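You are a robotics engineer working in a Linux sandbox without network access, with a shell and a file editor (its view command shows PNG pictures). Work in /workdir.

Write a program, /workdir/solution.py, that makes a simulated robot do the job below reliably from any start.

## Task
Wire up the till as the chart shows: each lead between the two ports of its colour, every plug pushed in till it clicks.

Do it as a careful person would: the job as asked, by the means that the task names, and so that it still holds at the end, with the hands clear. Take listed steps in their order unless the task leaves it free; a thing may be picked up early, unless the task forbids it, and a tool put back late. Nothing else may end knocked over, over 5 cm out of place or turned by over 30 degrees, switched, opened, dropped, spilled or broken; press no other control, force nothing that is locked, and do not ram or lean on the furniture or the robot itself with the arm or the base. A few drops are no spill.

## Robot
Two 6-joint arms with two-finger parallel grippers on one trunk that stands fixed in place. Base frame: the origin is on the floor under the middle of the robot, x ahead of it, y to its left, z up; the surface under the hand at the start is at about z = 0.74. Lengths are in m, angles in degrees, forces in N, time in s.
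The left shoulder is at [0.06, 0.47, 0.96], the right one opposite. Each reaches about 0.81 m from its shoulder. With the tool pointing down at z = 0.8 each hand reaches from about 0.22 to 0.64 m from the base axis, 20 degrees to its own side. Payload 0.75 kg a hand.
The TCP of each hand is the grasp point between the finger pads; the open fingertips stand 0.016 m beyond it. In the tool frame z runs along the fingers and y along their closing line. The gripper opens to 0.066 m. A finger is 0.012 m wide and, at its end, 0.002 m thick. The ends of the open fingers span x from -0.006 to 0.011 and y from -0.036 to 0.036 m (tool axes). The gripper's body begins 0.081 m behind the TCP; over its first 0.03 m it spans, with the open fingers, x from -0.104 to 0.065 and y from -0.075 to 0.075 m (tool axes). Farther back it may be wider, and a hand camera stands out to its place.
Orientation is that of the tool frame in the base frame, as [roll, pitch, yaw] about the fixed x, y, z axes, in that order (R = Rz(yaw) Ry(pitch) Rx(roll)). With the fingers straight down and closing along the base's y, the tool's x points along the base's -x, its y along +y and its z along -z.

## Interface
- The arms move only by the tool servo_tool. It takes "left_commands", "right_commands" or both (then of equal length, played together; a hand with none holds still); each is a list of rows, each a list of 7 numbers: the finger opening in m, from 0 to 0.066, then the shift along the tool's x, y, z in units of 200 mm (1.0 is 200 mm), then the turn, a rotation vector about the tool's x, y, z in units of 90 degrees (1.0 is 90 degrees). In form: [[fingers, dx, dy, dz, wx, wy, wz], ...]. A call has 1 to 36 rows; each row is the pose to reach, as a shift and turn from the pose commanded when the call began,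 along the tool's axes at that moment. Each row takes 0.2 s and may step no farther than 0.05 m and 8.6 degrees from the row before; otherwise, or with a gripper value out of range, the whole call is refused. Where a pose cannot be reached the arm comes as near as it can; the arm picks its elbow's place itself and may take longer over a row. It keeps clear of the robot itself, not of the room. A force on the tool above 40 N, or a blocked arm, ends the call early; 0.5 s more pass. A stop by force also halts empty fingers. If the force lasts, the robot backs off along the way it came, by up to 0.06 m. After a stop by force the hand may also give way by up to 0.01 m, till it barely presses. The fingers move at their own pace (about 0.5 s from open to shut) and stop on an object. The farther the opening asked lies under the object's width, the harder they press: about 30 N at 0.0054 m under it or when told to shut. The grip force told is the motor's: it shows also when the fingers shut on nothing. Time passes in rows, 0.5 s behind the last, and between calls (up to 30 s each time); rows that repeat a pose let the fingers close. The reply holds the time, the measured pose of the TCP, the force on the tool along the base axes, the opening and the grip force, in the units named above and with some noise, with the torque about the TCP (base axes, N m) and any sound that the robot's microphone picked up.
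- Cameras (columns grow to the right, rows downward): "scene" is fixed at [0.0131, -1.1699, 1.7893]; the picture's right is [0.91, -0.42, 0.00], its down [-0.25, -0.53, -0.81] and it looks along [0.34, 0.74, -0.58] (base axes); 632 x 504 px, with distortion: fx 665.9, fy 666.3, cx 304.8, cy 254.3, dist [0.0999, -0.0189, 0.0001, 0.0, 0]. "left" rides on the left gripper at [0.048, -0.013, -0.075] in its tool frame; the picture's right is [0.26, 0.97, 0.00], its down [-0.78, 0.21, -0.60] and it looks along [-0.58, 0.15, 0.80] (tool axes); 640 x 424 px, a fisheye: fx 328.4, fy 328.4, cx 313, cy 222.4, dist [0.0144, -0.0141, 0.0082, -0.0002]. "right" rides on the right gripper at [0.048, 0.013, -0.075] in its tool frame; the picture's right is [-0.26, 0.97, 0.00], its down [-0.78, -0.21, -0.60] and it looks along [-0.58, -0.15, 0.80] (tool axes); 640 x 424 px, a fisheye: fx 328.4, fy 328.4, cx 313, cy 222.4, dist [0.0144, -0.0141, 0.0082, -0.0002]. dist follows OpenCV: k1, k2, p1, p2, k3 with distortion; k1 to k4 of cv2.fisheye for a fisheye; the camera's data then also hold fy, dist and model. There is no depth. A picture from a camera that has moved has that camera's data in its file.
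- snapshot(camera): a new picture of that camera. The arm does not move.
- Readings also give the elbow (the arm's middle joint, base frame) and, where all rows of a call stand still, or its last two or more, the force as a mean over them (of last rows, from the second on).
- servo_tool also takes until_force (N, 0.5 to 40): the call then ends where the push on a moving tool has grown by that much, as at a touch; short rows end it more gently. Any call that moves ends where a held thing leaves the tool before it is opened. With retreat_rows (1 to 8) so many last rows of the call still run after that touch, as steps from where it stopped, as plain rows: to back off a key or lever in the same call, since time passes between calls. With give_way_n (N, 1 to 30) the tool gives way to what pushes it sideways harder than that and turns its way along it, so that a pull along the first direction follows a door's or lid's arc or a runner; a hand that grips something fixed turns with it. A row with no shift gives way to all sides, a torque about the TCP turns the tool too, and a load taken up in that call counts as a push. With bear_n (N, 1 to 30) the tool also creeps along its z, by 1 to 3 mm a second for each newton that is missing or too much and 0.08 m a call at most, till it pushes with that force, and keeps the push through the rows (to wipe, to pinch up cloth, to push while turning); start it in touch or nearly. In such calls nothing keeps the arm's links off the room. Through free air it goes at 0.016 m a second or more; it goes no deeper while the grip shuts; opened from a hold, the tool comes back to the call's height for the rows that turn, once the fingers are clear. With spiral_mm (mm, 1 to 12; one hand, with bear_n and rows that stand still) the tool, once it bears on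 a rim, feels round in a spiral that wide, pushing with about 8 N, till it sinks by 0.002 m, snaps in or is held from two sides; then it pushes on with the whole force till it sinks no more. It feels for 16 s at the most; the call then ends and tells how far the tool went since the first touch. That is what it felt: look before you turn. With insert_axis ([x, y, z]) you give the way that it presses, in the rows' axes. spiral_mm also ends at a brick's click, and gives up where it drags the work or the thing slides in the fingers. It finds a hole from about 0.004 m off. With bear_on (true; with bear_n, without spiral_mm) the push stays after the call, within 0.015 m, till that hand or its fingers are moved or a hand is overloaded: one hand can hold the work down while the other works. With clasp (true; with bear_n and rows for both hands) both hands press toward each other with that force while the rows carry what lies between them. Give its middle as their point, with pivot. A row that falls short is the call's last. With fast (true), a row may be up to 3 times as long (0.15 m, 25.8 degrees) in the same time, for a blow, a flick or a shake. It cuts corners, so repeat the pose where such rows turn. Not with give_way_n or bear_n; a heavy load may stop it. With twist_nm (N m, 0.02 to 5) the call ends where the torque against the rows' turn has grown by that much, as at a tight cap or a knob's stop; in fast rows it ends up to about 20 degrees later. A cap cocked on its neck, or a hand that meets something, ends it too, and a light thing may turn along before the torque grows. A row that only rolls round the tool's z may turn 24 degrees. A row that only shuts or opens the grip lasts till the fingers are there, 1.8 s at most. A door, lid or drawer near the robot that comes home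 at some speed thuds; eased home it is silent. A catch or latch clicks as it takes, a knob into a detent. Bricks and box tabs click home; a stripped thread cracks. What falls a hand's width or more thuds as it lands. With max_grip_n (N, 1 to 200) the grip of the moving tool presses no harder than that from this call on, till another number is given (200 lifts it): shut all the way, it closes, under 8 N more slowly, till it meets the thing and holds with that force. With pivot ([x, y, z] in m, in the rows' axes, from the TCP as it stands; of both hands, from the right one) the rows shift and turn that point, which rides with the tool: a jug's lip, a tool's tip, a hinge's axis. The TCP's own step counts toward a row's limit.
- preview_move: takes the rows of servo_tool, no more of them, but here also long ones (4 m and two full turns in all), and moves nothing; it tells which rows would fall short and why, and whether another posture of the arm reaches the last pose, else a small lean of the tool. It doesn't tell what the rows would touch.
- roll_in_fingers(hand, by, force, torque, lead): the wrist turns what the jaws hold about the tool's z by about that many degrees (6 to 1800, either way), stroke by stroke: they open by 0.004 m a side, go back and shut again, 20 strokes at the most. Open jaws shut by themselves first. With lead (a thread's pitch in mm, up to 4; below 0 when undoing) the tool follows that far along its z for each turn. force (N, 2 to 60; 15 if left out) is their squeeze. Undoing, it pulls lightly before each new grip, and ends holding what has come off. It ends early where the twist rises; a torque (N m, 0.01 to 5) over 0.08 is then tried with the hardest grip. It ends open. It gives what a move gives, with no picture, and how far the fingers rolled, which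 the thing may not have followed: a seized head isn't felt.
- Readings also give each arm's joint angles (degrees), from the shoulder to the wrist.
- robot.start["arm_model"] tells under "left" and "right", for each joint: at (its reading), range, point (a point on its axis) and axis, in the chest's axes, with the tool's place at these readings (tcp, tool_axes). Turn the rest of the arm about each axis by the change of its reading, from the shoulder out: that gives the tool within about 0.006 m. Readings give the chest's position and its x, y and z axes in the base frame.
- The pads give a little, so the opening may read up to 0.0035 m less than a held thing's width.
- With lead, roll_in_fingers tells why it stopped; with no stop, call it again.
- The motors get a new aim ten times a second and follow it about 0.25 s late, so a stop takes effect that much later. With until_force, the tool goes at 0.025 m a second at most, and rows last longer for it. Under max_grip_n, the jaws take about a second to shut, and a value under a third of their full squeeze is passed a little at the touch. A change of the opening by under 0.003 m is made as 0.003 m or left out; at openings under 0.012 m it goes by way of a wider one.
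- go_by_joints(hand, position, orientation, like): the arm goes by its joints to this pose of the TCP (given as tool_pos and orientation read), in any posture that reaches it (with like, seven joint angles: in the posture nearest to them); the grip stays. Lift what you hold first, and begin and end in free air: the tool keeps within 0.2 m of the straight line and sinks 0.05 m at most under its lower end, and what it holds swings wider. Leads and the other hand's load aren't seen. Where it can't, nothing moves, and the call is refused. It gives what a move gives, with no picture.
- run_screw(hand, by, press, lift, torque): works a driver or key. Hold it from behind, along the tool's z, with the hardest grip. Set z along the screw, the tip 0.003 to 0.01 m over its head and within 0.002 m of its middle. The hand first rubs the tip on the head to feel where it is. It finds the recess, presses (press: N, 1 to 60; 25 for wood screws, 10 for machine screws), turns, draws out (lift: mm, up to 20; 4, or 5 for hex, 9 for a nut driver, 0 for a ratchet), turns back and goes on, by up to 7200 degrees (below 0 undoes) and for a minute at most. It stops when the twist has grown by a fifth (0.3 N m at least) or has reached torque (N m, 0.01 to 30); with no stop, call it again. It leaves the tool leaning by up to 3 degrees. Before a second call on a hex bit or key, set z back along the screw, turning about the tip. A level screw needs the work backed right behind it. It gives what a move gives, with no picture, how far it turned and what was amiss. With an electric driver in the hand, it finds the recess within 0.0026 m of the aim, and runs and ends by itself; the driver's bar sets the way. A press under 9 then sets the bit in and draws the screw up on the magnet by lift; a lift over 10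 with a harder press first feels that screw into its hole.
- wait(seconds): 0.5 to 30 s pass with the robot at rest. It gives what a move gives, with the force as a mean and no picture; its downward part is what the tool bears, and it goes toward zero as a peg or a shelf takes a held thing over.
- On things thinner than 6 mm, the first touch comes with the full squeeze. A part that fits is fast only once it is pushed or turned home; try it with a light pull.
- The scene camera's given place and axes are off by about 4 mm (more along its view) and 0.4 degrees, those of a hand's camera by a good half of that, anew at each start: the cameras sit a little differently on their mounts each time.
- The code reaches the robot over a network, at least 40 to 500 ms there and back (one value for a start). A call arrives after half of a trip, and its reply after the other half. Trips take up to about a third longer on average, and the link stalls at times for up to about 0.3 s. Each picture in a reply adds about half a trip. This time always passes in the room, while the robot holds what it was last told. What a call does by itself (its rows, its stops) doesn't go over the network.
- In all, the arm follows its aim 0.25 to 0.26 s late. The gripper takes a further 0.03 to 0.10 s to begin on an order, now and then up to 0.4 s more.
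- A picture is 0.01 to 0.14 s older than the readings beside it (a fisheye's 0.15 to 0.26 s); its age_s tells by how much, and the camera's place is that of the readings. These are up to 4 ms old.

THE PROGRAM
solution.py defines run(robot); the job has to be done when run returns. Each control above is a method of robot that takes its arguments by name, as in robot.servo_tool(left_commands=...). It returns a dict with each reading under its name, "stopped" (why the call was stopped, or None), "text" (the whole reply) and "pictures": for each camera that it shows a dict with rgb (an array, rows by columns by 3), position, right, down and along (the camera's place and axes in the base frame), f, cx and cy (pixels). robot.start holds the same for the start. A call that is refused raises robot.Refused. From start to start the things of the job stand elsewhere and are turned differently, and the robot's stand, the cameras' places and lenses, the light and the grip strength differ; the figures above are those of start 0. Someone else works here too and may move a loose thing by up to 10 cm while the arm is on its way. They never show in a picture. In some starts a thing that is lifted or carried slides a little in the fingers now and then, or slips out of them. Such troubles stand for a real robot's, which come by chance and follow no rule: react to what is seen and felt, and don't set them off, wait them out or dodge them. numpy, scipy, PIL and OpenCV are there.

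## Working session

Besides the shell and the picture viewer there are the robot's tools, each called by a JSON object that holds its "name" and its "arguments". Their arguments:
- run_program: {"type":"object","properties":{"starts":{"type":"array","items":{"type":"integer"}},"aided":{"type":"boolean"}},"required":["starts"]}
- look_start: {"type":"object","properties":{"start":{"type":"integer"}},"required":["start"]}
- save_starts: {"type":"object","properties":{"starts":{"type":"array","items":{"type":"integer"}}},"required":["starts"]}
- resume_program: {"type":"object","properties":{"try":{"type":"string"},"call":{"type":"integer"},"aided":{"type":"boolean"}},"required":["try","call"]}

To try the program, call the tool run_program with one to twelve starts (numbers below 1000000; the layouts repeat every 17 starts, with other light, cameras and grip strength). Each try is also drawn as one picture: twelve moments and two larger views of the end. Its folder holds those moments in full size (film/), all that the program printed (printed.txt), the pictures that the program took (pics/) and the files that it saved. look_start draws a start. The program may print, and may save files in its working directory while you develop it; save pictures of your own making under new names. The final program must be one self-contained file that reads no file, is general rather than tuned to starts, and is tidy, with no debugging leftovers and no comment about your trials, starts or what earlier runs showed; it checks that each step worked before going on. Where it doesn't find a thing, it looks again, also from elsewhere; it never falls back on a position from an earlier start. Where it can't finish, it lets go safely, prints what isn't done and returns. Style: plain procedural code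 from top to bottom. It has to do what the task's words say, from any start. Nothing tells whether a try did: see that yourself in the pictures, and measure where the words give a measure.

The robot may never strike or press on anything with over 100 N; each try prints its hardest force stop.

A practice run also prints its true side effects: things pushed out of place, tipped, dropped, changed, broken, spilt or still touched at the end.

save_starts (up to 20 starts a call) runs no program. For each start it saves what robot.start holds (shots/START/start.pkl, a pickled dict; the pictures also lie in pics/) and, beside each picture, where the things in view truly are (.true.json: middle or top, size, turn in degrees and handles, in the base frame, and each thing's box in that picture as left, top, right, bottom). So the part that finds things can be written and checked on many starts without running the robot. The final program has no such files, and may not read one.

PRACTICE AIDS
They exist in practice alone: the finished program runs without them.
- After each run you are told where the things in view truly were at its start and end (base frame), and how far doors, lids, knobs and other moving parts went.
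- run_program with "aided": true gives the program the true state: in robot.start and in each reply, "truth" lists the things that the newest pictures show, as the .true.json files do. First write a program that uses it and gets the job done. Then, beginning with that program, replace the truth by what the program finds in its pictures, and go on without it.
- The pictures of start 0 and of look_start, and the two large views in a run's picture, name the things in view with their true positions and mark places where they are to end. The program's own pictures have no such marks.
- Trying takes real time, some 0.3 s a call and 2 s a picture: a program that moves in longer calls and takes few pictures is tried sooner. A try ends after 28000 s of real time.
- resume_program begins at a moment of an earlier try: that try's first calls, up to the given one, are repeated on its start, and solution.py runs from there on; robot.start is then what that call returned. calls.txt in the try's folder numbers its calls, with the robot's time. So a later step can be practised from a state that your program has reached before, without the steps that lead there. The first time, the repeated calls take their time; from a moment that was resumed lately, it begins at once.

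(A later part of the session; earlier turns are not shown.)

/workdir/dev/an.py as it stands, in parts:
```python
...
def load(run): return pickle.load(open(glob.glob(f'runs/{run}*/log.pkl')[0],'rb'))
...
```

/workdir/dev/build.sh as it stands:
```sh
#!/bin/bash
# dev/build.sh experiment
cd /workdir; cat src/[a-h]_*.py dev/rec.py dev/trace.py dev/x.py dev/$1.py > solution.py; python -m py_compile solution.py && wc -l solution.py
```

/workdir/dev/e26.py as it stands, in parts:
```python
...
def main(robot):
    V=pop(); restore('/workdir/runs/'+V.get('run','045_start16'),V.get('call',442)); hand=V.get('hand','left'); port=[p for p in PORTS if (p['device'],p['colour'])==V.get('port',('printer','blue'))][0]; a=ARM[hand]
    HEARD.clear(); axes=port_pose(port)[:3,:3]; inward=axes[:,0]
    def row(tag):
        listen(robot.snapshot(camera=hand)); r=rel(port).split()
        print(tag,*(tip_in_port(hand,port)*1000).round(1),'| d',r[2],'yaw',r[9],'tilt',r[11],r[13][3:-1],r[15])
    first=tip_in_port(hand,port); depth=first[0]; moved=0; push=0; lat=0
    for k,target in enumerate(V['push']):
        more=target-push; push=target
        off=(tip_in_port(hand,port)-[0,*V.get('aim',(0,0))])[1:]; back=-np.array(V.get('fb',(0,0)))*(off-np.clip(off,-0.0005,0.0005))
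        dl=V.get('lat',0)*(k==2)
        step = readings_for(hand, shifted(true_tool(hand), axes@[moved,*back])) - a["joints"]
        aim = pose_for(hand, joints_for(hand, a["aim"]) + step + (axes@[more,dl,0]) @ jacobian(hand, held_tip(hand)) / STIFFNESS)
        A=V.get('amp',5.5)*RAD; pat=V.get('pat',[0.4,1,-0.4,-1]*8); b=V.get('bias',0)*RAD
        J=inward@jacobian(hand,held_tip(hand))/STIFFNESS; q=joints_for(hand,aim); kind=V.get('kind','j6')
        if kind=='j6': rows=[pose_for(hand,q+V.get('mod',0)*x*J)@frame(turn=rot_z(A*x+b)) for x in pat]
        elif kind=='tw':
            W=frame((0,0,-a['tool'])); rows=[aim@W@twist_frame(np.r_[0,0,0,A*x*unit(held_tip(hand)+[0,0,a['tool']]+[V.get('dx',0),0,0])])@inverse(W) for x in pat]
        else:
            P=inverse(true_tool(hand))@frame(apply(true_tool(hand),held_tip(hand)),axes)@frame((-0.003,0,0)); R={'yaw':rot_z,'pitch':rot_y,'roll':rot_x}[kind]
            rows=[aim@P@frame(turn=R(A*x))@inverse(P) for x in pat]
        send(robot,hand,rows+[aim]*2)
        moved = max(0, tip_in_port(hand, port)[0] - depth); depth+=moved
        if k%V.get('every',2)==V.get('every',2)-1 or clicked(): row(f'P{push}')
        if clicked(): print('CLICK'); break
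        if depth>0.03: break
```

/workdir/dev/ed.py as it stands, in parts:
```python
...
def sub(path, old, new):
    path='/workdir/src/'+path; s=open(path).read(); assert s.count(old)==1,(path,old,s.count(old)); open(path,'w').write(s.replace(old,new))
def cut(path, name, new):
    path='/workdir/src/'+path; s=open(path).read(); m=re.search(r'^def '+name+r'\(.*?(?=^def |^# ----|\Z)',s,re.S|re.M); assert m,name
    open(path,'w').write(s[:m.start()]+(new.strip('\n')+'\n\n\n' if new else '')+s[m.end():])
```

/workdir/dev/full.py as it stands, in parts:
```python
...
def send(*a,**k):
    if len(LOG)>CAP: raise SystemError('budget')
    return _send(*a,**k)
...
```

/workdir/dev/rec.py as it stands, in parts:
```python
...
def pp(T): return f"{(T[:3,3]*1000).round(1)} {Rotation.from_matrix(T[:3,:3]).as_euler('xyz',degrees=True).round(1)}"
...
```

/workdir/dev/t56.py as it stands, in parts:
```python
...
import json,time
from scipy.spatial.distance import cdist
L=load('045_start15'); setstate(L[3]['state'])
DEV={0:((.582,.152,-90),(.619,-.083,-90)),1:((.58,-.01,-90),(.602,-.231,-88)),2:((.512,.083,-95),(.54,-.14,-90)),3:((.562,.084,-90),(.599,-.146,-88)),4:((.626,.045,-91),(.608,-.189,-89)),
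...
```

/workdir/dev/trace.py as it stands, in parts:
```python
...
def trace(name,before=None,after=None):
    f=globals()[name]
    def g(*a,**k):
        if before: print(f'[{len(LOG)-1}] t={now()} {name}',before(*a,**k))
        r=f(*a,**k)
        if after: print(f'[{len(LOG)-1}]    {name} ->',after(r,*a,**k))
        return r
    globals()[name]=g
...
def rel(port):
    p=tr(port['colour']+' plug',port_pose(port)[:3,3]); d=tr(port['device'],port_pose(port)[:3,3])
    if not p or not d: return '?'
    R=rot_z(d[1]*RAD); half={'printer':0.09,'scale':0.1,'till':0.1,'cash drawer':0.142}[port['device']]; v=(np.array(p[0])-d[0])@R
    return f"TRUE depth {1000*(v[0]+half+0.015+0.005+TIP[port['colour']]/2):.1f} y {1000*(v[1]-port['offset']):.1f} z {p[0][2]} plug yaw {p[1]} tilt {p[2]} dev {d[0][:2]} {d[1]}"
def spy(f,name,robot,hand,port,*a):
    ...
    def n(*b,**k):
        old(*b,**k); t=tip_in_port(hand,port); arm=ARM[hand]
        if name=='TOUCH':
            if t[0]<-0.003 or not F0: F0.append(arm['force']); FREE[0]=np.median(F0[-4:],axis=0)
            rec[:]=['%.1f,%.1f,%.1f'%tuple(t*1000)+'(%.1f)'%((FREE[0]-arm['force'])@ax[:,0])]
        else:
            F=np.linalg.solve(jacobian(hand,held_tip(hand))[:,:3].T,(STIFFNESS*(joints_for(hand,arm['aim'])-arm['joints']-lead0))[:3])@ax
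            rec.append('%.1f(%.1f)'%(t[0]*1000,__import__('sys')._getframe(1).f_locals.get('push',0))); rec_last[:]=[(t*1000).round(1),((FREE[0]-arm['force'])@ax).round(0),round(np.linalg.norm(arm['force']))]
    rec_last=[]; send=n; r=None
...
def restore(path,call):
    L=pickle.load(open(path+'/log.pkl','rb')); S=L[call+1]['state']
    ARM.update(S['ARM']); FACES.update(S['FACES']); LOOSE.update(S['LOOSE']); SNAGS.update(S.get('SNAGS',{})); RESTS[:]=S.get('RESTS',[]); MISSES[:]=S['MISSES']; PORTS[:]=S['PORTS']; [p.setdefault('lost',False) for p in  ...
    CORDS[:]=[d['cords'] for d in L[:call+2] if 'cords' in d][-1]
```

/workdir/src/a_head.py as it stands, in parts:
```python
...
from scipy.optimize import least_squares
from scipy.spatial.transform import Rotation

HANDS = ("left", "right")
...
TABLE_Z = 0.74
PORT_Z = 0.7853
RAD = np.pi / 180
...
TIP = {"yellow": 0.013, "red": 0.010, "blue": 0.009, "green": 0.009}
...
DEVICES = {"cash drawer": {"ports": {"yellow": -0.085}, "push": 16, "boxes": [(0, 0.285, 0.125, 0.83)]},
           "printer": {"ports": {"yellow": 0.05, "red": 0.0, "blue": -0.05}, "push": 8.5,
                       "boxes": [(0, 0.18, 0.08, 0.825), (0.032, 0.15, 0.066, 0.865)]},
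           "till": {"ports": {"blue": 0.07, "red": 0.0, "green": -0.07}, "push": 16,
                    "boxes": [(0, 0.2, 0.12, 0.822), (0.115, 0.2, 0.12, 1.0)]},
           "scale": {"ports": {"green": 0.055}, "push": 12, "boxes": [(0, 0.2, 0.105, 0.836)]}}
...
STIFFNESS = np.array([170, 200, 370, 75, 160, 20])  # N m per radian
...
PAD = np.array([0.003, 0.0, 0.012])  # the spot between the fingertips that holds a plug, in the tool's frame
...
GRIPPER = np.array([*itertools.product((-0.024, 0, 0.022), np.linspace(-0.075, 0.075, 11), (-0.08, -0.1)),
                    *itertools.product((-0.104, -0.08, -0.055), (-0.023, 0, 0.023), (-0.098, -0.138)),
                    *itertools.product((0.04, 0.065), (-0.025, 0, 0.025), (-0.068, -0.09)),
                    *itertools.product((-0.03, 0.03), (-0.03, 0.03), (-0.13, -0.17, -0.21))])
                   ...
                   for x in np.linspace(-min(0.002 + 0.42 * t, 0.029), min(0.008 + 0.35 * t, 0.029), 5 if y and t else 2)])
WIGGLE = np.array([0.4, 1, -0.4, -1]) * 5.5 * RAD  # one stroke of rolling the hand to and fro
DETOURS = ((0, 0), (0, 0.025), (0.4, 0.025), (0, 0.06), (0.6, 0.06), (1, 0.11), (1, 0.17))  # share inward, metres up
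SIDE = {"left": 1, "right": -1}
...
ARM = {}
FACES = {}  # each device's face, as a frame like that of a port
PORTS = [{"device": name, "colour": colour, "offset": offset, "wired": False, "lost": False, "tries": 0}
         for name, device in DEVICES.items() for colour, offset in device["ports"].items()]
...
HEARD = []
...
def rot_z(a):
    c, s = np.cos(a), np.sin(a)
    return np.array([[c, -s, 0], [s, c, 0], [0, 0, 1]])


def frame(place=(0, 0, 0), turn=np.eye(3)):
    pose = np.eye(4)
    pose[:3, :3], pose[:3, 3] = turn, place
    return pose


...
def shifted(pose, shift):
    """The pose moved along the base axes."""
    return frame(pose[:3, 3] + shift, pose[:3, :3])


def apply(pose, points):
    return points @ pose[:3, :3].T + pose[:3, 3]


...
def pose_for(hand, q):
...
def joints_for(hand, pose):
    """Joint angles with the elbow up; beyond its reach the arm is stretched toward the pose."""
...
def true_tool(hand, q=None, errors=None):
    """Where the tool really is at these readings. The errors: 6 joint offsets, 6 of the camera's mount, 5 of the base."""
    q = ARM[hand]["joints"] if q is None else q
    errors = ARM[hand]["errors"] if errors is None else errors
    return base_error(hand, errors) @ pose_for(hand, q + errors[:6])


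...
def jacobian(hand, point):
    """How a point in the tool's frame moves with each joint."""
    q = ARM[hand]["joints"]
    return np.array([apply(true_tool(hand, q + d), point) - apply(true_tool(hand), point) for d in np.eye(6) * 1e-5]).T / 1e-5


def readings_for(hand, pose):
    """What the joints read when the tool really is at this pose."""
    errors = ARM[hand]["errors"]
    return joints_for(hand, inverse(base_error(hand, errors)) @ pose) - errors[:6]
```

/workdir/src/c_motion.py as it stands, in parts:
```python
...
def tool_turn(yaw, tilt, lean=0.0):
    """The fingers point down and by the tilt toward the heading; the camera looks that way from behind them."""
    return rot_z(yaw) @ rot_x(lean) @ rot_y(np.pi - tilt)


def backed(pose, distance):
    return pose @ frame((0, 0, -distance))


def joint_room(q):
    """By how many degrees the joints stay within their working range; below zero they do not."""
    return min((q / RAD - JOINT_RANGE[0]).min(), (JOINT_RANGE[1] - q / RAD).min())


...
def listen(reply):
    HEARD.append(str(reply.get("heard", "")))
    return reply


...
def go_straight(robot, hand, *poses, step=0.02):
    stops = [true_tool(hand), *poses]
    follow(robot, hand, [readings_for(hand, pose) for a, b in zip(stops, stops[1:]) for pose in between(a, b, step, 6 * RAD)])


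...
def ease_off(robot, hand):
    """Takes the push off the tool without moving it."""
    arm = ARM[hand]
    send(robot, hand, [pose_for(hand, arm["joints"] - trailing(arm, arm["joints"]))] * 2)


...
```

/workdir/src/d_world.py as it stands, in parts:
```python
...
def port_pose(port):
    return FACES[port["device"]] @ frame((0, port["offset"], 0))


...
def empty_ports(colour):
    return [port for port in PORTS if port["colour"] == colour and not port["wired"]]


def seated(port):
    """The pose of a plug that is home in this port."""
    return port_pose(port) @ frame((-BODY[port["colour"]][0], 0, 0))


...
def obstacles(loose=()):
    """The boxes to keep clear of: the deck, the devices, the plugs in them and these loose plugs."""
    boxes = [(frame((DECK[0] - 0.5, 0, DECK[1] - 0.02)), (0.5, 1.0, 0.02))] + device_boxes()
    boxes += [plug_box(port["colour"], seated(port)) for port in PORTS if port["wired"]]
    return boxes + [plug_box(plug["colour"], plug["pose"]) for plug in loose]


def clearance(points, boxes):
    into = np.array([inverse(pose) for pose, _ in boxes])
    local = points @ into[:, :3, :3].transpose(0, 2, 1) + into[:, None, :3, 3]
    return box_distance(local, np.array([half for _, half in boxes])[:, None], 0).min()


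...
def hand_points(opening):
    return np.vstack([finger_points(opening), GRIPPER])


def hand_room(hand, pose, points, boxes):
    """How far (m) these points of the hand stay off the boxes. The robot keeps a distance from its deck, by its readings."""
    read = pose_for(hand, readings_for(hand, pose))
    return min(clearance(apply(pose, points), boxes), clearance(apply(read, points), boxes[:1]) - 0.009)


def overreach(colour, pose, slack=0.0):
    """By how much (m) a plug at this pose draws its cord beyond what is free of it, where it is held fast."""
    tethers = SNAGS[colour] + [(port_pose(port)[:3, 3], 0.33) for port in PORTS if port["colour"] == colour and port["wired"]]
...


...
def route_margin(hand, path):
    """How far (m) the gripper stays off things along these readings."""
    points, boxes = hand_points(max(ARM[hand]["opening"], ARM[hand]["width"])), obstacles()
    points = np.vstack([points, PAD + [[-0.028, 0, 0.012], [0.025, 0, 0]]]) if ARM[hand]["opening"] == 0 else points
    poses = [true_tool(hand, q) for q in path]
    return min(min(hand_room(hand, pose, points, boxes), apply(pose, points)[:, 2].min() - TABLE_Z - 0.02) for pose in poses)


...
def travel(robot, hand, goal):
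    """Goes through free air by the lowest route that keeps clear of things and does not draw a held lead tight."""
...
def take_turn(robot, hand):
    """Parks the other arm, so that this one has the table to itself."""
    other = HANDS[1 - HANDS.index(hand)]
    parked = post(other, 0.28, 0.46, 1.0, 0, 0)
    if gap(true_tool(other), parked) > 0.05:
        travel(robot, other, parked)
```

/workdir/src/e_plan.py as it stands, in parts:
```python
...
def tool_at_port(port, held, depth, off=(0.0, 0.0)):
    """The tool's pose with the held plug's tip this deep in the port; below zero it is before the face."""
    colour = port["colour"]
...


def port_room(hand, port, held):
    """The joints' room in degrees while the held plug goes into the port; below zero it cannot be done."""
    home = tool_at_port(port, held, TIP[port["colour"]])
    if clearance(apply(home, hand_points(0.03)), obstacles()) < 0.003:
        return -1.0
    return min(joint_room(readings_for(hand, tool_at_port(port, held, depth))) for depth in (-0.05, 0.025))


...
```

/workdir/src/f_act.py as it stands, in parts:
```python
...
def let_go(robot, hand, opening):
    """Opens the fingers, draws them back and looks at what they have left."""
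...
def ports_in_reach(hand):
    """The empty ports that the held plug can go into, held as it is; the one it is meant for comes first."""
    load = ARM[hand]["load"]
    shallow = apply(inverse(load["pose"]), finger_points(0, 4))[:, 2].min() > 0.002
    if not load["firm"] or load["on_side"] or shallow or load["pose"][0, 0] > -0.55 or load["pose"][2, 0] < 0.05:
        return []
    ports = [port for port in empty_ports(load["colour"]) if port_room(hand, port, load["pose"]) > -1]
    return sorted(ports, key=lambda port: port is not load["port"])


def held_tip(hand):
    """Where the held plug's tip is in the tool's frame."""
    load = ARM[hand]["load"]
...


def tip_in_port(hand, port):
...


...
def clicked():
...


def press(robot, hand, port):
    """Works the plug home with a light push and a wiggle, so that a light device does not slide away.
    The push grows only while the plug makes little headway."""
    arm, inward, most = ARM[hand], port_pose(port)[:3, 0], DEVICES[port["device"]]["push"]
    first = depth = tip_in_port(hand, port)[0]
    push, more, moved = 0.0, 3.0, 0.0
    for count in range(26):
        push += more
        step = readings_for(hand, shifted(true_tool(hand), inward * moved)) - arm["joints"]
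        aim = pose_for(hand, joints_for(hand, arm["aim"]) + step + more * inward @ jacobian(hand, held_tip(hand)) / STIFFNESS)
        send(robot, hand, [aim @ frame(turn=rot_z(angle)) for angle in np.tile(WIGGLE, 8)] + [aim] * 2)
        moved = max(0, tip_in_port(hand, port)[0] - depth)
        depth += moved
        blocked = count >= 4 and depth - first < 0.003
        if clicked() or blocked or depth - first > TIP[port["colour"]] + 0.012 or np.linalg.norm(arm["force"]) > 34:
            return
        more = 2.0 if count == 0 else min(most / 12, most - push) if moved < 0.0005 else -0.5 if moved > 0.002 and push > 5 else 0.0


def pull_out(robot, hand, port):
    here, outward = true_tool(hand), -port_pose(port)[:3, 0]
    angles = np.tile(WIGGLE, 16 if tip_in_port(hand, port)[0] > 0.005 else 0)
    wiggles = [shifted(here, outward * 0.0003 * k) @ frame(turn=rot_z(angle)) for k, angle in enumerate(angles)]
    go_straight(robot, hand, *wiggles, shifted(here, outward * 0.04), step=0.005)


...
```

{"name": "resume_program", "arguments": {"try": "045_start16", "call": 442, "aided": true}}

```text
start 16: the program ran to its end; ended at 1077 s after 18 calls; force stops 0; side effects: till blue lead a is still touched; picture: runs/050_start16/film.png
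truly, at the start (base frame, m): yellow lead middle [0.497, 0.332, 0.743]; yellow plug middle [0.452, 0.193, 0.746], turned 171.0 degrees; yellow plug middle [0.499, 0.185, 0.746], turned 171.0 degrees; red lead middle [0.375, 0.198, 0.743]; red plug middle [0.309, 0.068, 0.746], turned 163.0 degrees; red plug middle [0.355, 0.054, 0.746], turned 163.0 degrees; blue lead middle [0.286, -0.168, 0.743]; blue plug middle [0.32, -0.027, 0.746], turned -23.0 degrees; blue plug middle [0.364, -0.046, 0.746], turned -23.0 degrees; green lead middle [0.457, -0.207, 0.743]; green plug middle [0.425, -0.066, 0.746], turned 3.0 degrees; green plug middle [0.473, -0.063, 0.746], turned 3.0 degrees; till computer middle [0.61, -0.089, 0.868], turned -92.0 degrees; receipt printer middle [0.632, 0.141, 0.807], turned -87.0 degrees; cash drawer middle [0.653, 0.378, 0.785], turned -86.0 degrees; counter scale middle [0.618, -0.345, 0.788], turned -91.0 degrees
truly, at the end (base frame, m): yellow lead middle [0.481, 0.297, 0.754]; yellow plug middle [0.519, 0.176, 0.785], turned -80.0 degrees; yellow plug middle [0.504, 0.261, 0.785], turned -80.0 degrees; red lead middle [0.398, 0.185, 0.751]; red plug middle [0.524, 0.128, 0.785], turned -84.0 degrees; red plug middle [0.355, 0.053, 0.746], turned 160.0 degrees; blue lead middle [0.374, 0.039, 0.759]; blue plug middle [0.529, 0.079, 0.785], turned -85.0 degrees; blue plug middle [0.495, -0.016, 0.784], turned -90.0 degrees; green lead middle [0.37, -0.234, 0.759]; green plug middle [0.502, -0.287, 0.784], turned -94.0 degrees; green plug middle [0.491, -0.157, 0.784], turned -88.0 degrees; receipt printer middle [0.629, 0.141, 0.807], turned -83.0 degrees; till computer middle [0.61, -0.089, 0.868], turned -92.0 degrees; cash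 drawer middle [0.646, 0.368, 0.785], turned -82.0 degrees; counter scale middle [0.618, -0.345, 0.788], turned -91.0 degrees
VARIANT push=[3,5,5,5,5,5,5,5,5,5,5,5,5,5],amp=9,pat=[0.5,1,0.2,-0.5,-1,-0.2]*5,every=1
P3 4.6 1.6 -1.6 | d 3.7 yaw 5.0 tilt 90 624 5.0
P5 8.0 1.7 -1.5 | d 3.8 yaw 5.0 tilt 92 625 6.0
P5 10.9 0.9 -1.8 | d 4.7 yaw 5.0 tilt 93 626 6.0
P5 13.8 0.0 -1.5 | d 4.7 yaw 5.0 tilt 93 627 6.0
P5 16.0 -0.8 -1.8 | d 4.7 yaw 5.0 tilt 94 628 7.0
P5 18.5 -1.5 -1.0 | d 5.6 yaw 5.0 tilt 93 628 7.0
P5 20.9 -1.2 -0.4 | d 5.7 yaw 5.0 tilt 92 629 7.0
P5 24.1 -1.7 0.4 | d 6.7 yaw 5.0 tilt 91 629 7.0
   [17] !! stopped=None heard=snap []
P5 27.1 -1.9 1.6 | d 7.7 yaw 5.0 tilt 91 629 7.0
CLICK
```

{"name": "resume_program", "arguments": {"try": "045_start16", "call": 442, "aided": true}}

```text
start 16: the program ran to its end; ended at 1115 s after 28 calls; force stops 0; side effects: till blue lead a is still touched; picture: runs/051_start16/film.png
truly, at the start (base frame, m): yellow lead middle [0.497, 0.332, 0.743]; yellow plug middle [0.452, 0.193, 0.746], turned 171.0 degrees; yellow plug middle [0.499, 0.185, 0.746], turned 171.0 degrees; red lead middle [0.375, 0.198, 0.743]; red plug middle [0.309, 0.068, 0.746], turned 163.0 degrees; red plug middle [0.355, 0.054, 0.746], turned 163.0 degrees; blue lead middle [0.286, -0.168, 0.743]; blue plug middle [0.32, -0.027, 0.746], turned -23.0 degrees; blue plug middle [0.364, -0.046, 0.746], turned -23.0 degrees; green lead middle [0.457, -0.207, 0.743]; green plug middle [0.425, -0.066, 0.746], turned 3.0 degrees; green plug middle [0.473, -0.063, 0.746], turned 3.0 degrees; till computer middle [0.61, -0.089, 0.868], turned -92.0 degrees; receipt printer middle [0.632, 0.141, 0.807], turned -87.0 degrees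; cash drawer middle [0.653, 0.378, 0.785], turned -86.0 degrees; counter scale middle [0.618, -0.345, 0.788], turned -91.0 degrees
truly, at the end (base frame, m): yellow lead middle [0.481, 0.297, 0.755]; yellow plug middle [0.522, 0.176, 0.785], turned -79.0 degrees; yellow plug middle [0.504, 0.261, 0.785], turned -80.0 degrees; red lead middle [0.4, 0.184, 0.751]; red plug middle [0.528, 0.127, 0.785], turned -83.0 degrees; red plug middle [0.355, 0.053, 0.746], turned 158.0 degrees; blue lead middle [0.374, 0.044, 0.756]; blue plug middle [0.528, 0.077, 0.78], turned -84.0 degrees; blue plug middle [0.495, -0.016, 0.784], turned -91.0 degrees; green lead middle [0.37, -0.234, 0.759]; green plug middle [0.502, -0.287, 0.784], turned -94.0 degrees; green plug middle [0.491, -0.157, 0.784], turned -88.0 degrees; receipt printer middle [0.632, 0.141, 0.807], turned -82.0 degrees; till computer middle [0.61, -0.089, 0.868], turned -92.0 degrees; cash drawer middle [0.646, 0.368, 0.785], turned -82.0 degrees; counter scale middle [0.618, -0.345, 0.788], turned -91.0 degrees
VARIANT push=[3,5,5,5,5,5,5,5,5,5,5,5,5,5],amp=9,kind='tw',pat=[0.5,1,0.2,-0.5,-1,-0.2]*5,every=1
P3 4.1 0.1 -0.9 | d 1.7 yaw 5.0 tilt 89 624 6.0
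P5 7.7 -0.7 -0.6 | d 3.7 yaw 5.0 tilt 91 625 6.0
P5 10.3 -1.0 -0.6 | d 3.6 yaw 5.0 tilt 94 626 6.0
P5 13.5 -1.8 -0.4 | d 2.7 yaw 5.0 tilt 95 627 7.0
P5 16.1 -1.8 -0.6 | d 3.7 yaw 5.0 tilt 95 627 7.0
P5 18.7 -2.0 -0.4 | d 3.7 yaw 5.0 tilt 95 628 7.0
P5 21.3 -2.1 -0.4 | d 4.6 yaw 5.0 tilt 95 629 7.0
P5 23.6 -2.2 -0.7 | d 4.6 yaw 5.0 tilt 95 63 7.0
P5 24.8 -2.4 -1.1 | d 2.6 yaw 5.0 tilt 95 631 8.0
P5 25.2 -2.6 -1.7 | d 2.6 yaw 6.0 tilt 97 631 8.0
P5 25.7 -3.2 -2.0 | d 2.6 yaw 6.0 tilt 97 632 8.0
P5 25.8 -3.3 -2.5 | d 2.6 yaw 6.0 tilt 98 632 8.0
P5 25.8 -2.9 -2.7 | d 2.6 yaw 5.0 tilt 99 632 8.0
P5 26.5 -3.0 -3.5 | d 2.6 yaw 6.0 tilt 101 632 8.0
```

```bash
cd /workdir; grep -E "TOUCH printer blue|check_load" runs/045_start13/printed.txt | grep -B1 TOUCH | cut -c1-150; grep -E "TOUCH printer blue" runs/045_start2/printed.txt
cat > dev/queue.txt <<'EOF'
push=[3]+[5]*15,amp=9,pat=[0.5,1,0.2,-0.5,-1,-0.2]*5,every=1,call=75,port=('printer','yellow')
push=[3]+[5]*15,amp=9,pat=[0.5,1,0.2,-0.5,-1,-0.2]*5,every=1,run='045_start13',call=440,hand='right'
push=[3]+[5]*15,amp=9,pat=[0.5,1,0.2,-0.5,-1,-0.2]*5,every=1,run='033_start3',call=437
EOF
sed -i 's/depth>0.03/depth>0.035/' dev/e26.py; dev/build.sh e26
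```

```text
[431]    check_load -> True [ 1.1 -0.6 15.4] tilt 37.5 side False firm True w 0.016
[440]    TOUCH printer blue right -0.1,0.8,-0.4(1.4) => False
--
[744]    check_load -> True [-0.1 -0.5 14.4] tilt 35.2 side False firm True w 0.016
[754]    TOUCH printer blue right -0.2,0.6,0.1(2.2) => False
--
[867]    check_load -> True [ 0.8 -0.8 13.9] tilt 35.3 side False firm True w 0.016
[877]    TOUCH printer blue right 1.2,0.6,1.3(1.8) => False
[93]    TOUCH printer blue right -0.4,0.4,-0.3(1.3) => False
1671 solution.py
```

{"name": "resume_program", "arguments": {"try": "045_start16", "call": 75, "aided": true}}

```text
start 16: the program ran to its end; ended at 258 s after 22 calls; force stops 0; side effects: till yellow lead b is still touched; picture: runs/052_start16/film.png
truly, at the start (base frame, m): yellow lead middle [0.497, 0.332, 0.743]; yellow plug middle [0.452, 0.193, 0.746], turned 171.0 degrees; yellow plug middle [0.499, 0.185, 0.746], turned 171.0 degrees; red lead middle [0.375, 0.198, 0.743]; red plug middle [0.309, 0.068, 0.746], turned 163.0 degrees; red plug middle [0.355, 0.054, 0.746], turned 163.0 degrees; blue lead middle [0.286, -0.168, 0.743]; blue plug middle [0.32, -0.027, 0.746], turned -23.0 degrees; blue plug middle [0.364, -0.046, 0.746], turned -23.0 degrees; green lead middle [0.457, -0.207, 0.743]; green plug middle [0.425, -0.066, 0.746], turned 3.0 degrees; green plug middle [0.473, -0.063, 0.746], turned 3.0 degrees; till computer middle [0.61, -0.089, 0.868], turned -92.0 degrees; receipt printer middle [0.632, 0.141, 0.807], turned -87.0 degrees; cash drawer middle [0.653, 0.378, 0.785], turned -86.0 degrees; counter scale middle [0.618, -0.345, 0.788], turned -91.0 degrees
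truly, at the end (base frame, m): yellow lead middle [0.477, 0.316, 0.748]; yellow plug middle [0.451, 0.204, 0.746], turned -173.0 degrees; yellow plug middle [0.54, 0.183, 0.784], turned -85.0 degrees; red lead middle [0.375, 0.198, 0.743]; red plug middle [0.309, 0.068, 0.746], turned 163.0 degrees; red plug middle [0.355, 0.054, 0.746], turned 163.0 degrees; blue lead middle [0.286, -0.167, 0.743]; blue plug middle [0.32, -0.027, 0.746], turned -23.0 degrees; blue plug middle [0.364, -0.046, 0.746], turned -24.0 degrees; green lead middle [0.438, -0.241, 0.744]; green plug middle [0.426, -0.096, 0.746], turned 3.0 degrees; green plug middle [0.349, -0.132, 0.747], turned 37.0 degrees; receipt printer middle [0.651, 0.138, 0.807], turned -88.0 degrees; cash drawer middle [0.647, 0.369, 0.785], turned -82.0 degrees; till computer middle [0.61, -0.089, 0.868], turned -92.0 degrees; counter scale middle [0.618, -0.345, 0.788], turned -91.0 degrees
VARIANT push=[3]+[5]*15,amp=9,pat=[0.5,1,0.2,-0.5,-1,-0.2]*5,every=1,call=75,port=('printer','yellow')
P3 6.1 1.2 -0.5 | d 5.1 yaw 5.0 tilt 89 632 2.0
P5 10.2 1.8 0.5 | d 7.1 yaw 4.0 tilt 89 632 2.0
P5 14.4 1.9 1.5 | d 8.1 yaw 5.0 tilt 89 632 2.0
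P5 18.2 0.3 2.1 | d 8.0 yaw 4.0 tilt 90 634 3.0
P5 21.5 -0.6 2.6 | d 8.0 yaw 5.0 tilt 90 637 3.0
P5 24.0 -1.1 2.1 | d 8.0 yaw 5.0 tilt 91 64 3.0
P5 26.3 -1.8 2.0 | d 8.0 yaw 5.0 tilt 92 642 3.0
P5 29.6 -2.0 2.2 | d 8.0 yaw 5.0 tilt 92 645 3.0
P5 31.3 -2.9 2.8 | d 8.0 yaw 5.0 tilt 91 647 3.0
P5 33.3 -2.2 2.5 | d 7.1 yaw 5.0 tilt 92 649 2.0
P5 35.5 -2.3 2.6 | d 7.1 yaw 5.0 tilt 92 651 2.0
```

{"name": "resume_program", "arguments": {"try": "045_start13", "call": 440, "aided": true}}

```text
start 13: the program ran to its end; ended at 1029 s after 28 calls; force stops 0; side effects: till blue lead a is still touched; picture: runs/053_start13/film.png
truly, at the start (base frame, m): yellow lead middle [0.381, 0.166, 0.745]; yellow plug middle [0.427, 0.032, 0.747], turned -150.0 degrees; yellow plug middle [0.478, 0.049, 0.746], turned -147.0 degrees; red lead middle [0.385, 0.061, 0.743]; red plug middle [0.328, -0.08, 0.746], turned 163.0 degrees; red plug middle [0.384, -0.076, 0.746], turned 167.0 degrees; blue lead middle [0.397, -0.316, 0.743]; blue plug middle [0.312, -0.2, 0.746], turned 20.0 degrees; blue plug middle [0.356, -0.177, 0.746], turned 26.0 degrees; green lead middle [0.358, -0.351, 0.744]; green plug middle [0.428, -0.22, 0.747], turned -27.0 degrees; green plug middle [0.456, -0.253, 0.747], turned -41.0 degrees; till computer middle [0.631, -0.183, 0.868], turned -89.0 degrees; receipt printer middle [0.635, 0.039, 0.807], turned -89.0 degrees
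truly, at the end (base frame, m): yellow lead middle [0.446, 0.06, 0.768]; yellow plug middle [0.551, 0.085, 0.785], turned -87.0 degrees; yellow plug middle [0.5, 0.191, 0.785], turned -90.0 degrees; red lead middle [0.457, -0.044, 0.766]; red plug middle [0.515, -0.184, 0.785], turned -92.0 degrees; red plug middle [0.555, 0.033, 0.785], turned -83.0 degrees; blue lead middle [0.419, -0.123, 0.756]; blue plug middle [0.553, -0.014, 0.775], turned -92.0 degrees; blue plug middle [0.514, -0.117, 0.785], turned -85.0 degrees; green lead middle [0.385, -0.275, 0.758]; green plug middle [0.516, -0.254, 0.784], turned -91.0 degrees; green plug middle [0.509, -0.386, 0.784], turned -105.0 degrees; receipt printer middle [0.66, 0.043, 0.807], turned -85.0 degrees; till computer middle [0.631, -0.183, 0.868], turned -89.0 degrees; cash drawer middle [0.661, 0.269, 0.785], turned -93.0 degrees
VARIANT push=[3]+[5]*15,amp=9,pat=[0.5,1,0.2,-0.5,-1,-0.2]*5,every=1,run='045_start13',call=440,hand='right'
P3 2.3 0.3 -0.6 | d 2.4 yaw -1.0 tilt 92 638 -1.0
P5 5.3 -0.5 -1.3 | d 3.4 yaw -1.0 tilt 95 638 -1.0
P5 7.4 -0.5 -2.9 | d 2.5 yaw -1.0 tilt 99 639 0.0
P5 8.8 -1.4 -3.6 | d 2.5 yaw -1.0 tilt 100 64 0.0
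P5 10.8 -2.0 -4.6 | d 2.6 yaw -1.0 tilt 102 641 1.0
P5 12.8 -2.5 -4.8 | d 2.6 yaw -2.0 tilt 102 643 1.0
P5 15.3 -2.4 -5.3 | d 2.6 yaw -1.0 tilt 104 644 1.0
P5 18.1 -2.7 -5.7 | d 2.8 yaw -2.0 tilt 105 646 2.0
P5 20.1 -3.1 -6.1 | d 2.7 yaw -1.0 tilt 106 648 2.0
P5 23.5 -4.5 -6.5 | d 2.8 yaw -1.0 tilt 107 65 3.0
P5 26.0 -4.0 -6.6 | d 2.8 yaw -2.0 tilt 108 652 3.0
P5 29.6 -4.5 -7.5 | d 1.9 yaw -2.0 tilt 109 655 4.0
P5 33.3 -4.4 -8.4 | d 2.8 yaw -2.0 tilt 111 657 4.0
P5 37.1 -4.7 -9.2 | d 2.9 yaw -2.0 tilt 114 66 5.0
```

{"name": "resume_program", "arguments": {"try": "033_start3", "call": 437, "aided": true}}

```text
start 3: the program ran to its end; ended at 979 s after 16 calls; force stops 1, the hardest at 49 N; side effects: till blue lead a is still touched; picture: runs/054_start3/film.png
truly, at the start (base frame, m): yellow lead middle [0.423, 0.2, 0.743]; yellow plug middle [0.371, 0.068, 0.746], turned 158.0 degrees; yellow plug middle [0.416, 0.05, 0.746], turned 158.0 degrees; red lead middle [0.299, 0.12, 0.743]; red plug middle [0.28, -0.024, 0.746], turned -178.0 degrees; red plug middle [0.328, -0.022, 0.746], turned -178.0 degrees; blue lead middle [0.264, -0.337, 0.743]; blue plug middle [0.281, -0.194, 0.746], turned -16.0 degrees; blue plug middle [0.327, -0.207, 0.746], turned -16.0 degrees; green lead middle [0.377, -0.237, 0.743]; green plug middle [0.304, -0.111, 0.746], turned 18.0 degrees; green plug middle [0.35, -0.096, 0.746], turned 18.0 degrees; till computer middle [0.599, -0.146, 0.868], turned -88.0 degrees; receipt printer middle [0.562, 0.084, 0.807], turned -90.0 degrees; cash drawer middle [0.6, 0.324, 0.785], turned -88.0 degrees
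truly, at the end (base frame, m): yellow lead middle [0.314, 0.158, 0.76]; yellow plug middle [0.458, 0.135, 0.785], turned -91.0 degrees; yellow plug middle [0.447, 0.232, 0.785], turned -86.0 degrees; red lead middle [0.342, -0.039, 0.759]; red plug middle [0.483, -0.149, 0.784], turned -90.0 degrees; red plug middle [0.458, 0.084, 0.785], turned -89.0 degrees; blue lead middle [0.33, -0.036, 0.759]; blue plug middle [0.456, 0.035, 0.784], turned -90.0 degrees; blue plug middle [0.48, -0.079, 0.784], turned -90.0 degrees; green lead middle [0.361, -0.301, 0.758]; green plug middle [0.508, -0.334, 0.784], turned -93.0 degrees; receipt printer middle [0.563, 0.084, 0.807], turned -90.0 degrees; till computer middle [0.599, -0.146, 0.868], turned -88.0 degrees; cash drawer middle [0.6, 0.324, 0.785], turned -88.0 degrees; counter scale middle [0.622, -0.393, 0.788], turned -92.0 degrees
VARIANT push=[3]+[5]*15,amp=9,pat=[0.5,1,0.2,-0.5,-1,-0.2]*5,every=1,run='033_start3',call=437
P3 3.5 1.9 -1.1 | d 3.4 yaw 0.0 tilt 90 562 -1.0
P5 5.3 1.5 -1.3 | d 4.4 yaw 0.0 tilt 91 562 -1.0
P5 7.5 0.5 -1.3 | d 4.5 yaw -1.0 tilt 92 562 0.0
P5 9.4 0.7 -1.7 | d 4.5 yaw -1.0 tilt 93 563 0.0
P5 11.8 0.6 -1.4 | d 4.5 yaw -1.0 tilt 93 563 0.0
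P5 14.2 0.6 -1.1 | d 5.5 yaw 0.0 tilt 93 563 0.0
P5 16.5 0.5 -0.3 | d 6.5 yaw -1.0 tilt 93 563 0.0
   [15] !! stopped=None heard=snap []
P5 19.2 0.2 -0.2 | d 7.5 yaw 0.0 tilt 93 563 0.0
CLICK
```

```bash
cd /workdir; grep -n "stopped=[^N]" runs/054_start3/printed.txt runs/033_start3/printed.txt | cut -c1-220
python - <<'EOF'
s=open('dev/e26.py').read()
s=s.replace("dl=V.get('lat',0)*(k==2)","dl=V.get('lat',0)*(k==2); z=tip_in_port(hand,port)[2]; back[1]-=V.get('kp',0)*(z-(zl if k else z))+V.get('ki',0)*z; zl=z")
s=s.replace("[more,dl,0]","[more,dl,V.get('up',0)*(k==0)]")
open('dev/e26.py','w').write(s)
EOF
cat > dev/queue.txt <<'EOF'
push=[3]+[5]*15,amp=9,pat=[0.5,1,0.2,-0.5,-1,-0.2]*5,every=1,run='045_start13',call=440,hand='right',up=2,kp=2,ki=0.4
push=[3]+[5]*15,amp=9,pat=[0.5,1,0.2,-0.5,-1,-0.2]*5,every=1,up=2,kp=2,ki=0.4
EOF
dev/build.sh e26
```

```text
runs/033_start3/printed.txt:75:   [190] !! stopped=stopped in row 1 (right hand): the force on the tool passed its limit at 49 N (the readings are from after the stop); the commanded pose is now the measured one heard=No
1671 solution.py
```

{"name": "resume_program", "arguments": {"try": "045_start13", "call": 440, "aided": true}}

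```text
start 13: the program ran to its end; ended at 992 s after 18 calls; force stops 0; side effects: till blue lead a is still touched; picture: runs/055_start13/film.png
truly, at the start (base frame, m): yellow lead middle [0.381, 0.166, 0.745]; yellow plug middle [0.427, 0.032, 0.747], turned -150.0 degrees; yellow plug middle [0.478, 0.049, 0.746], turned -147.0 degrees; red lead middle [0.385, 0.061, 0.743]; red plug middle [0.328, -0.08, 0.746], turned 163.0 degrees; red plug middle [0.384, -0.076, 0.746], turned 167.0 degrees; blue lead middle [0.397, -0.316, 0.743]; blue plug middle [0.312, -0.2, 0.746], turned 20.0 degrees; blue plug middle [0.356, -0.177, 0.746], turned 26.0 degrees; green lead middle [0.358, -0.351, 0.744]; green plug middle [0.428, -0.22, 0.747], turned -27.0 degrees; green plug middle [0.456, -0.253, 0.747], turned -41.0 degrees; till computer middle [0.631, -0.183, 0.868], turned -89.0 degrees; receipt printer middle [0.635, 0.039, 0.807], turned -89.0 degrees
truly, at the end (base frame, m): yellow lead middle [0.443, 0.062, 0.767]; yellow plug middle [0.545, 0.09, 0.785], turned -90.0 degrees; yellow plug middle [0.5, 0.191, 0.785], turned -90.0 degrees; red lead middle [0.453, -0.042, 0.767]; red plug middle [0.515, -0.184, 0.785], turned -92.0 degrees; red plug middle [0.547, 0.039, 0.785], turned -85.0 degrees; blue lead middle [0.413, -0.121, 0.758]; blue plug middle [0.542, -0.009, 0.781], turned -90.0 degrees; blue plug middle [0.514, -0.117, 0.785], turned -85.0 degrees; green lead middle [0.385, -0.273, 0.758]; green plug middle [0.516, -0.254, 0.784], turned -92.0 degrees; green plug middle [0.509, -0.386, 0.784], turned -105.0 degrees; receipt printer middle [0.652, 0.044, 0.807], turned -87.0 degrees; till computer middle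 [0.631, -0.183, 0.868], turned -89.0 degrees; cash drawer middle [0.661, 0.269, 0.785], turned -93.0 degrees
VARIANT push=[3]+[5]*15,amp=9,pat=[0.5,1,0.2,-0.5,-1,-0.2]*5,every=1,run='045_start13',call=440,hand='right',up=2,kp=2,ki=0.4
P3 2.5 0.3 -0.4 | d 2.4 yaw -1.0 tilt 92 638 -1.0
P5 6.2 -0.5 -0.0 | d 3.5 yaw -1.0 tilt 94 638 0.0
P5 11.6 -1.4 1.9 | d 3.5 yaw 0.0 tilt 95 64 0.0
P5 17.7 -0.7 1.3 | d 3.6 yaw 0.0 tilt 96 642 1.0
P5 22.7 0.1 0.5 | d 3.6 yaw 0.0 tilt 95 645 1.0
P5 27.4 -0.5 1.1 | d 4.8 yaw -1.0 tilt 95 646 2.0
P5 32.1 0.6 0.4 | d 3.8 yaw -2.0 tilt 95 649 2.0
P5 34.6 1.3 -1.8 | d 2.8 yaw 0.0 tilt 98 651 2.0
P5 35.9 0.1 -1.7 | d 1.9 yaw 0.0 tilt 99 652 3.0
```

{"name": "resume_program", "arguments": {"try": "045_start16", "call": 442, "aided": true}}

```text
start 16: the program ran to its end; ended at 1070 s after 16 calls; force stops 0; side effects: till blue lead a is still touched; picture: runs/056_start16/film.png
truly, at the start (base frame, m): yellow lead middle [0.497, 0.332, 0.743]; yellow plug middle [0.452, 0.193, 0.746], turned 171.0 degrees; yellow plug middle [0.499, 0.185, 0.746], turned 171.0 degrees; red lead middle [0.375, 0.198, 0.743]; red plug middle [0.309, 0.068, 0.746], turned 163.0 degrees; red plug middle [0.355, 0.054, 0.746], turned 163.0 degrees; blue lead middle [0.286, -0.168, 0.743]; blue plug middle [0.32, -0.027, 0.746], turned -23.0 degrees; blue plug middle [0.364, -0.046, 0.746], turned -23.0 degrees; green lead middle [0.457, -0.207, 0.743]; green plug middle [0.425, -0.066, 0.746], turned 3.0 degrees; green plug middle [0.473, -0.063, 0.746], turned 3.0 degrees; till computer middle [0.61, -0.089, 0.868], turned -92.0 degrees; receipt printer middle [0.632, 0.141, 0.807], turned -87.0 degrees; cash drawer middle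 [0.653, 0.378, 0.785], turned -86.0 degrees; counter scale middle [0.618, -0.345, 0.788], turned -91.0 degrees
truly, at the end (base frame, m): yellow lead middle [0.48, 0.297, 0.755]; yellow plug middle [0.52, 0.173, 0.785], turned -79.0 degrees; yellow plug middle [0.504, 0.261, 0.785], turned -80.0 degrees; red lead middle [0.4, 0.183, 0.751]; red plug middle [0.527, 0.125, 0.785], turned -82.0 degrees; red plug middle [0.355, 0.053, 0.746], turned 160.0 degrees; blue lead middle [0.377, 0.04, 0.759]; blue plug middle [0.533, 0.076, 0.784], turned -85.0 degrees; blue plug middle [0.495, -0.016, 0.784], turned -90.0 degrees; green lead middle [0.37, -0.234, 0.759]; green plug middle [0.502, -0.287, 0.784], turned -94.0 degrees; green plug middle [0.491, -0.157, 0.784], turned -88.0 degrees; receipt printer middle [0.631, 0.141, 0.807], turned -81.0 degrees; till computer middle [0.61, -0.089, 0.868], turned -92.0 degrees; cash drawer middle [0.646, 0.368, 0.785], turned -82.0 degrees; counter scale middle [0.618, -0.345, 0.788], turned -91.0 degrees
VARIANT push=[3]+[5]*15,amp=9,pat=[0.5,1,0.2,-0.5,-1,-0.2]*5,every=1,up=2,kp=2,ki=0.4
P3 4.9 1.4 -0.4 | d 2.8 yaw 5.0 tilt 89 624 6.0
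P5 9.5 0.5 1.4 | d 3.7 yaw 5.0 tilt 88 626 6.0
P5 13.9 -1.7 0.6 | d 4.6 yaw 5.0 tilt 91 628 7.0
P5 17.0 -2.6 1.0 | d 4.7 yaw 4.0 tilt 91 629 8.0
P5 19.7 -3.1 0.6 | d 4.6 yaw 5.0 tilt 92 63 8.0
P5 22.9 -3.7 1.4 | d 5.6 yaw 4.0 tilt 92 631 8.0
P5 27.2 -3.6 2.0 | d 7.6 yaw 5.0 tilt 93 631 8.0
   [15] !! stopped=None heard=snap []
P5 31.9 -4.3 2.3 | d 7.5 yaw 5.0 tilt 92 631 9.0
CLICK
```

```bash
cd /workdir; cp -r src src_bak_045; python - <<'EOF'
exec(open('/workdir/dev/ed.py').read())
sub('a_head.py','from scipy.spatial.transform import Rotation','from scipy.spatial.distance import cdist\nfrom scipy.spatial.transform import Rotation')
sub('a_head.py','WIGGLE = np.array([0.4, 1, -0.4, -1]) * 5.5 * RAD  # one stroke of rolling the hand to and fro',
'''WIGGLE = np.tile([2.2, 5.5, -2.2, -5.5], 8) * RAD  # rolling the hand to and fro, row by row
WIDE_WIGGLE = np.tile([4.5, 9, 1.8, -4.5, -9, -1.8], 5) * RAD''')
sub('d_world.py','''def hand_room(''','''def other_hand(hand):
    return HANDS[1 - HANDS.index(hand)]


def arm_room(hand, points):
    """How far (m) these points stay off the other hand."""
    other = other_hand(hand)
    return cdist(points, apply(true_tool(other), hand_points(ARM[other]["width"]))).min() - 0.02


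def hand_room(''')
sub('d_world.py','''    return min(min(hand_room(hand, pose, points, boxes), apply(pose, points)[:, 2].min() - TABLE_Z - 0.02) for pose in poses)''',
'''    return min(min(hand_room(hand, pose, points, boxes), arm_room(hand, apply(pose, points)),
                   apply(pose, points)[:, 2].min() - TABLE_Z - 0.02) for pose in poses)''')
sub('d_world.py','''    other = HANDS[1 - HANDS.index(hand)]
    parked''','''    other = other_hand(hand)
    parked''')
sub('e_plan.py','''    return min(joint_room(readings_for(hand, tool_at_port(port, held, depth))) for depth in (-0.05, 0.025))''',
'''    before, inside, beyond = (joint_room(readings_for(hand, tool_at_port(port, held, depth))) for depth in (-0.05, 0.015, 0.025))
    return min(before, inside, max(beyond, 0.1))''')
s=open('src/e_plan.py').read().rstrip('\n')+'''


def choose_hold(hand):
    """The tool's pose with its fingertips on the printer's lid, clear of the other hand. None if there is no room."""
    boxes, points, side, best = obstacles(), hand_points(0.004), SIDE[hand], (0.015, None)
    for spot, yaw, tilt, roll in itertools.product(((0.1, 0.02), (0.075, 0.03), (0.06, 0.042)), range(0, 91, 10),
                                                   (10, 25, 40, 50, 60), range(-90, 91, 30)):
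        place = apply(FACES["printer"], np.array([spot[0], spot[1] * side, DEVICES["printer"]["boxes"][1][3] - PORT_Z]))
        pose = backed(frame(place, tool_turn(-side * yaw * RAD, tilt * RAD) @ rot_z(roll * RAD)), 0.016)
        room = 0.01 + 0.003 * min(joint_room(readings_for(hand, shifted(pose, (0, 0, up)))) for up in (0.04, -0.03))
        if room > best[0]:
            room = min(room, clearance(apply(pose, GRIPPER), boxes), arm_room(hand, apply(pose, points)), 0.05)
            best = max(best, (room, pose), key=lambda hold: hold[0])
    return best[1]


'''
open('src/e_plan.py','w').write(s)
cut('f_act.py','press','''
def press(robot, hand, port, wiggle, rises, spare, way):
    """Works the plug in with a wiggle, which takes much less force than a plain push. The push grows by these rises (N),
    and by what is spare while the plug makes little headway. True if the hand goes this whole way (m) without a click."""
    arm, inward = ARM[hand], port_pose(port)[:3, 0]
    first = depth = tip_in_port(hand, port)[0]
    moved = extra = sag = 0.0
    for count in range(24):
        more = rises[count] if count < len(rises) else min(1.2, spare - extra) if moved < 0.0005 else 0.0
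        extra += more * (count >= len(rises))
        sag, sagged = max(0, -0.0015 - tip_in_port(hand, port)[2]), sag
        shift = inward * moved + [0, 0, 2.3 * sag - 2 * sagged]
        step = readings_for(hand, shifted(true_tool(hand), shift)) - arm["joints"]
        aim = pose_for(hand, joints_for(hand, arm["aim"]) + step + more * inward @ jacobian(hand, held_tip(hand)) / STIFFNESS)
        send(robot, hand, [aim @ frame(turn=rot_z(angle)) for angle in wiggle] + [aim] * 2)
        moved = max(0, tip_in_port(hand, port)[0] - depth)
        depth += moved
        blocked = count >= 4 and depth < 0.005 and depth - first < 0.003
        if clicked() or blocked or depth - first > way or np.linalg.norm(arm["force"]) > 34:
            break
    return not clicked() and depth - first > way


def press_home(robot, hand, port):
    """Presses till the click. A printer that slides away is held down by the other hand, where there is room for that."""
    spare, helper = DEVICES[port["device"]]["push"] - 5, other_hand(hand)
    if not press(robot, hand, port, WIGGLE, (3, 2), spare, TIP[port["colour"]] + 0.005):
        return
    hold = choose_hold(helper) if port["device"] == "printer" else None
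    if hold is None:
        press(robot, hand, port, WIDE_WIGGLE, (0,), spare, 0.022)
        return
    ARM[helper]["opening"] = 0.004
    travel(robot, helper, shifted(hold, (0, 0, 0.04)))
    try:
        go_straight(robot, helper, shifted(hold, (0, 0, -0.004)), step=0.008)
        step_aim(robot, helper, np.array([0, 0, -14]) @ jacobian(helper, PAD) / STIFFNESS)
        press(robot, hand, port, WIGGLE, (1,), 10, 0.018)
        ease_off(robot, hand)
    finally:
        ease_off(robot, helper)
        go_straight(robot, helper, shifted(hold, (0, 0, 0.04)))
        take_turn(robot, hand)
''')
sub('f_act.py','''    angles = np.tile(WIGGLE, 16 if tip_in_port(hand, port)[0] > 0.005 else 0)''','''    angles = np.tile(WIGGLE, 2 if tip_in_port(hand, port)[0] > 0.005 else 0)''')
sub('f_act.py','''        press(robot, hand, port)
        ease_off(robot, hand)''','''        press_home(robot, hand, port)
        ease_off(robot, hand)''')
sub('f_act.py','''    ports = [port for port in empty_ports(load["colour"]) if port_room(hand, port, load["pose"]) > -1]
''','''    ports = [port for port in empty_ports(load["colour"]) if port_room(hand, port, load["pose"]) > -1
             and (port is load["port"] or not overreach(load["colour"], seated(port)))]
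''')
EOF
sed -i "s/rec.append('%.1f(%.1f)'%(t\[0\]\*1000,__import__('sys')._getframe(1).f_locals.get('push',0)))/rec.append('%.1f(%.0f)'%(t[0]*1000,t[2]*1000))/" dev/trace.py
cat > dev/e27.py <<'EOF'
def pop():
    L=open('/workdir/dev/queue.txt').read().strip().split('\n'); open('/workdir/dev/queue.txt','w').write('\n'.join(L[1:])+'\n'); print('VARIANT',L[0]); return eval('dict('+L[0]+')')
trace('choose_hold',None,lambda x,h:x is not None and pp(x))
_sa=step_aim
def step_aim(robot,hand,*a,**k):
    _sa(robot,hand,*a,**k); print('   step_aim',hand,pp(true_tool(hand)),ARM[hand]['force'])
def main(robot):
    V=pop(); restore('/workdir/runs/'+V.get('run','045_start16'),V.get('call',442)); hand=V.get('hand','left'); port=[p for p in PORTS if (p['device'],p['colour'])==V.get('port',('printer','blue'))][0]; a=ARM[hand]
    HEARD.clear(); FREE[0]=a['force']; press_home(robot,hand,port); ease_off(robot,hand)
    if clicked(): port['wired']=True; let_go(robot,hand,a['width']+0.011)
    listen(robot.snapshot(camera=hand)); print(rel(port))
EOF
cat > dev/queue.txt <<'EOF'
run='045_start13',call=440,hand='right'
call=442
EOF
dev/build.sh e27
```

```text
1708 solution.py
```

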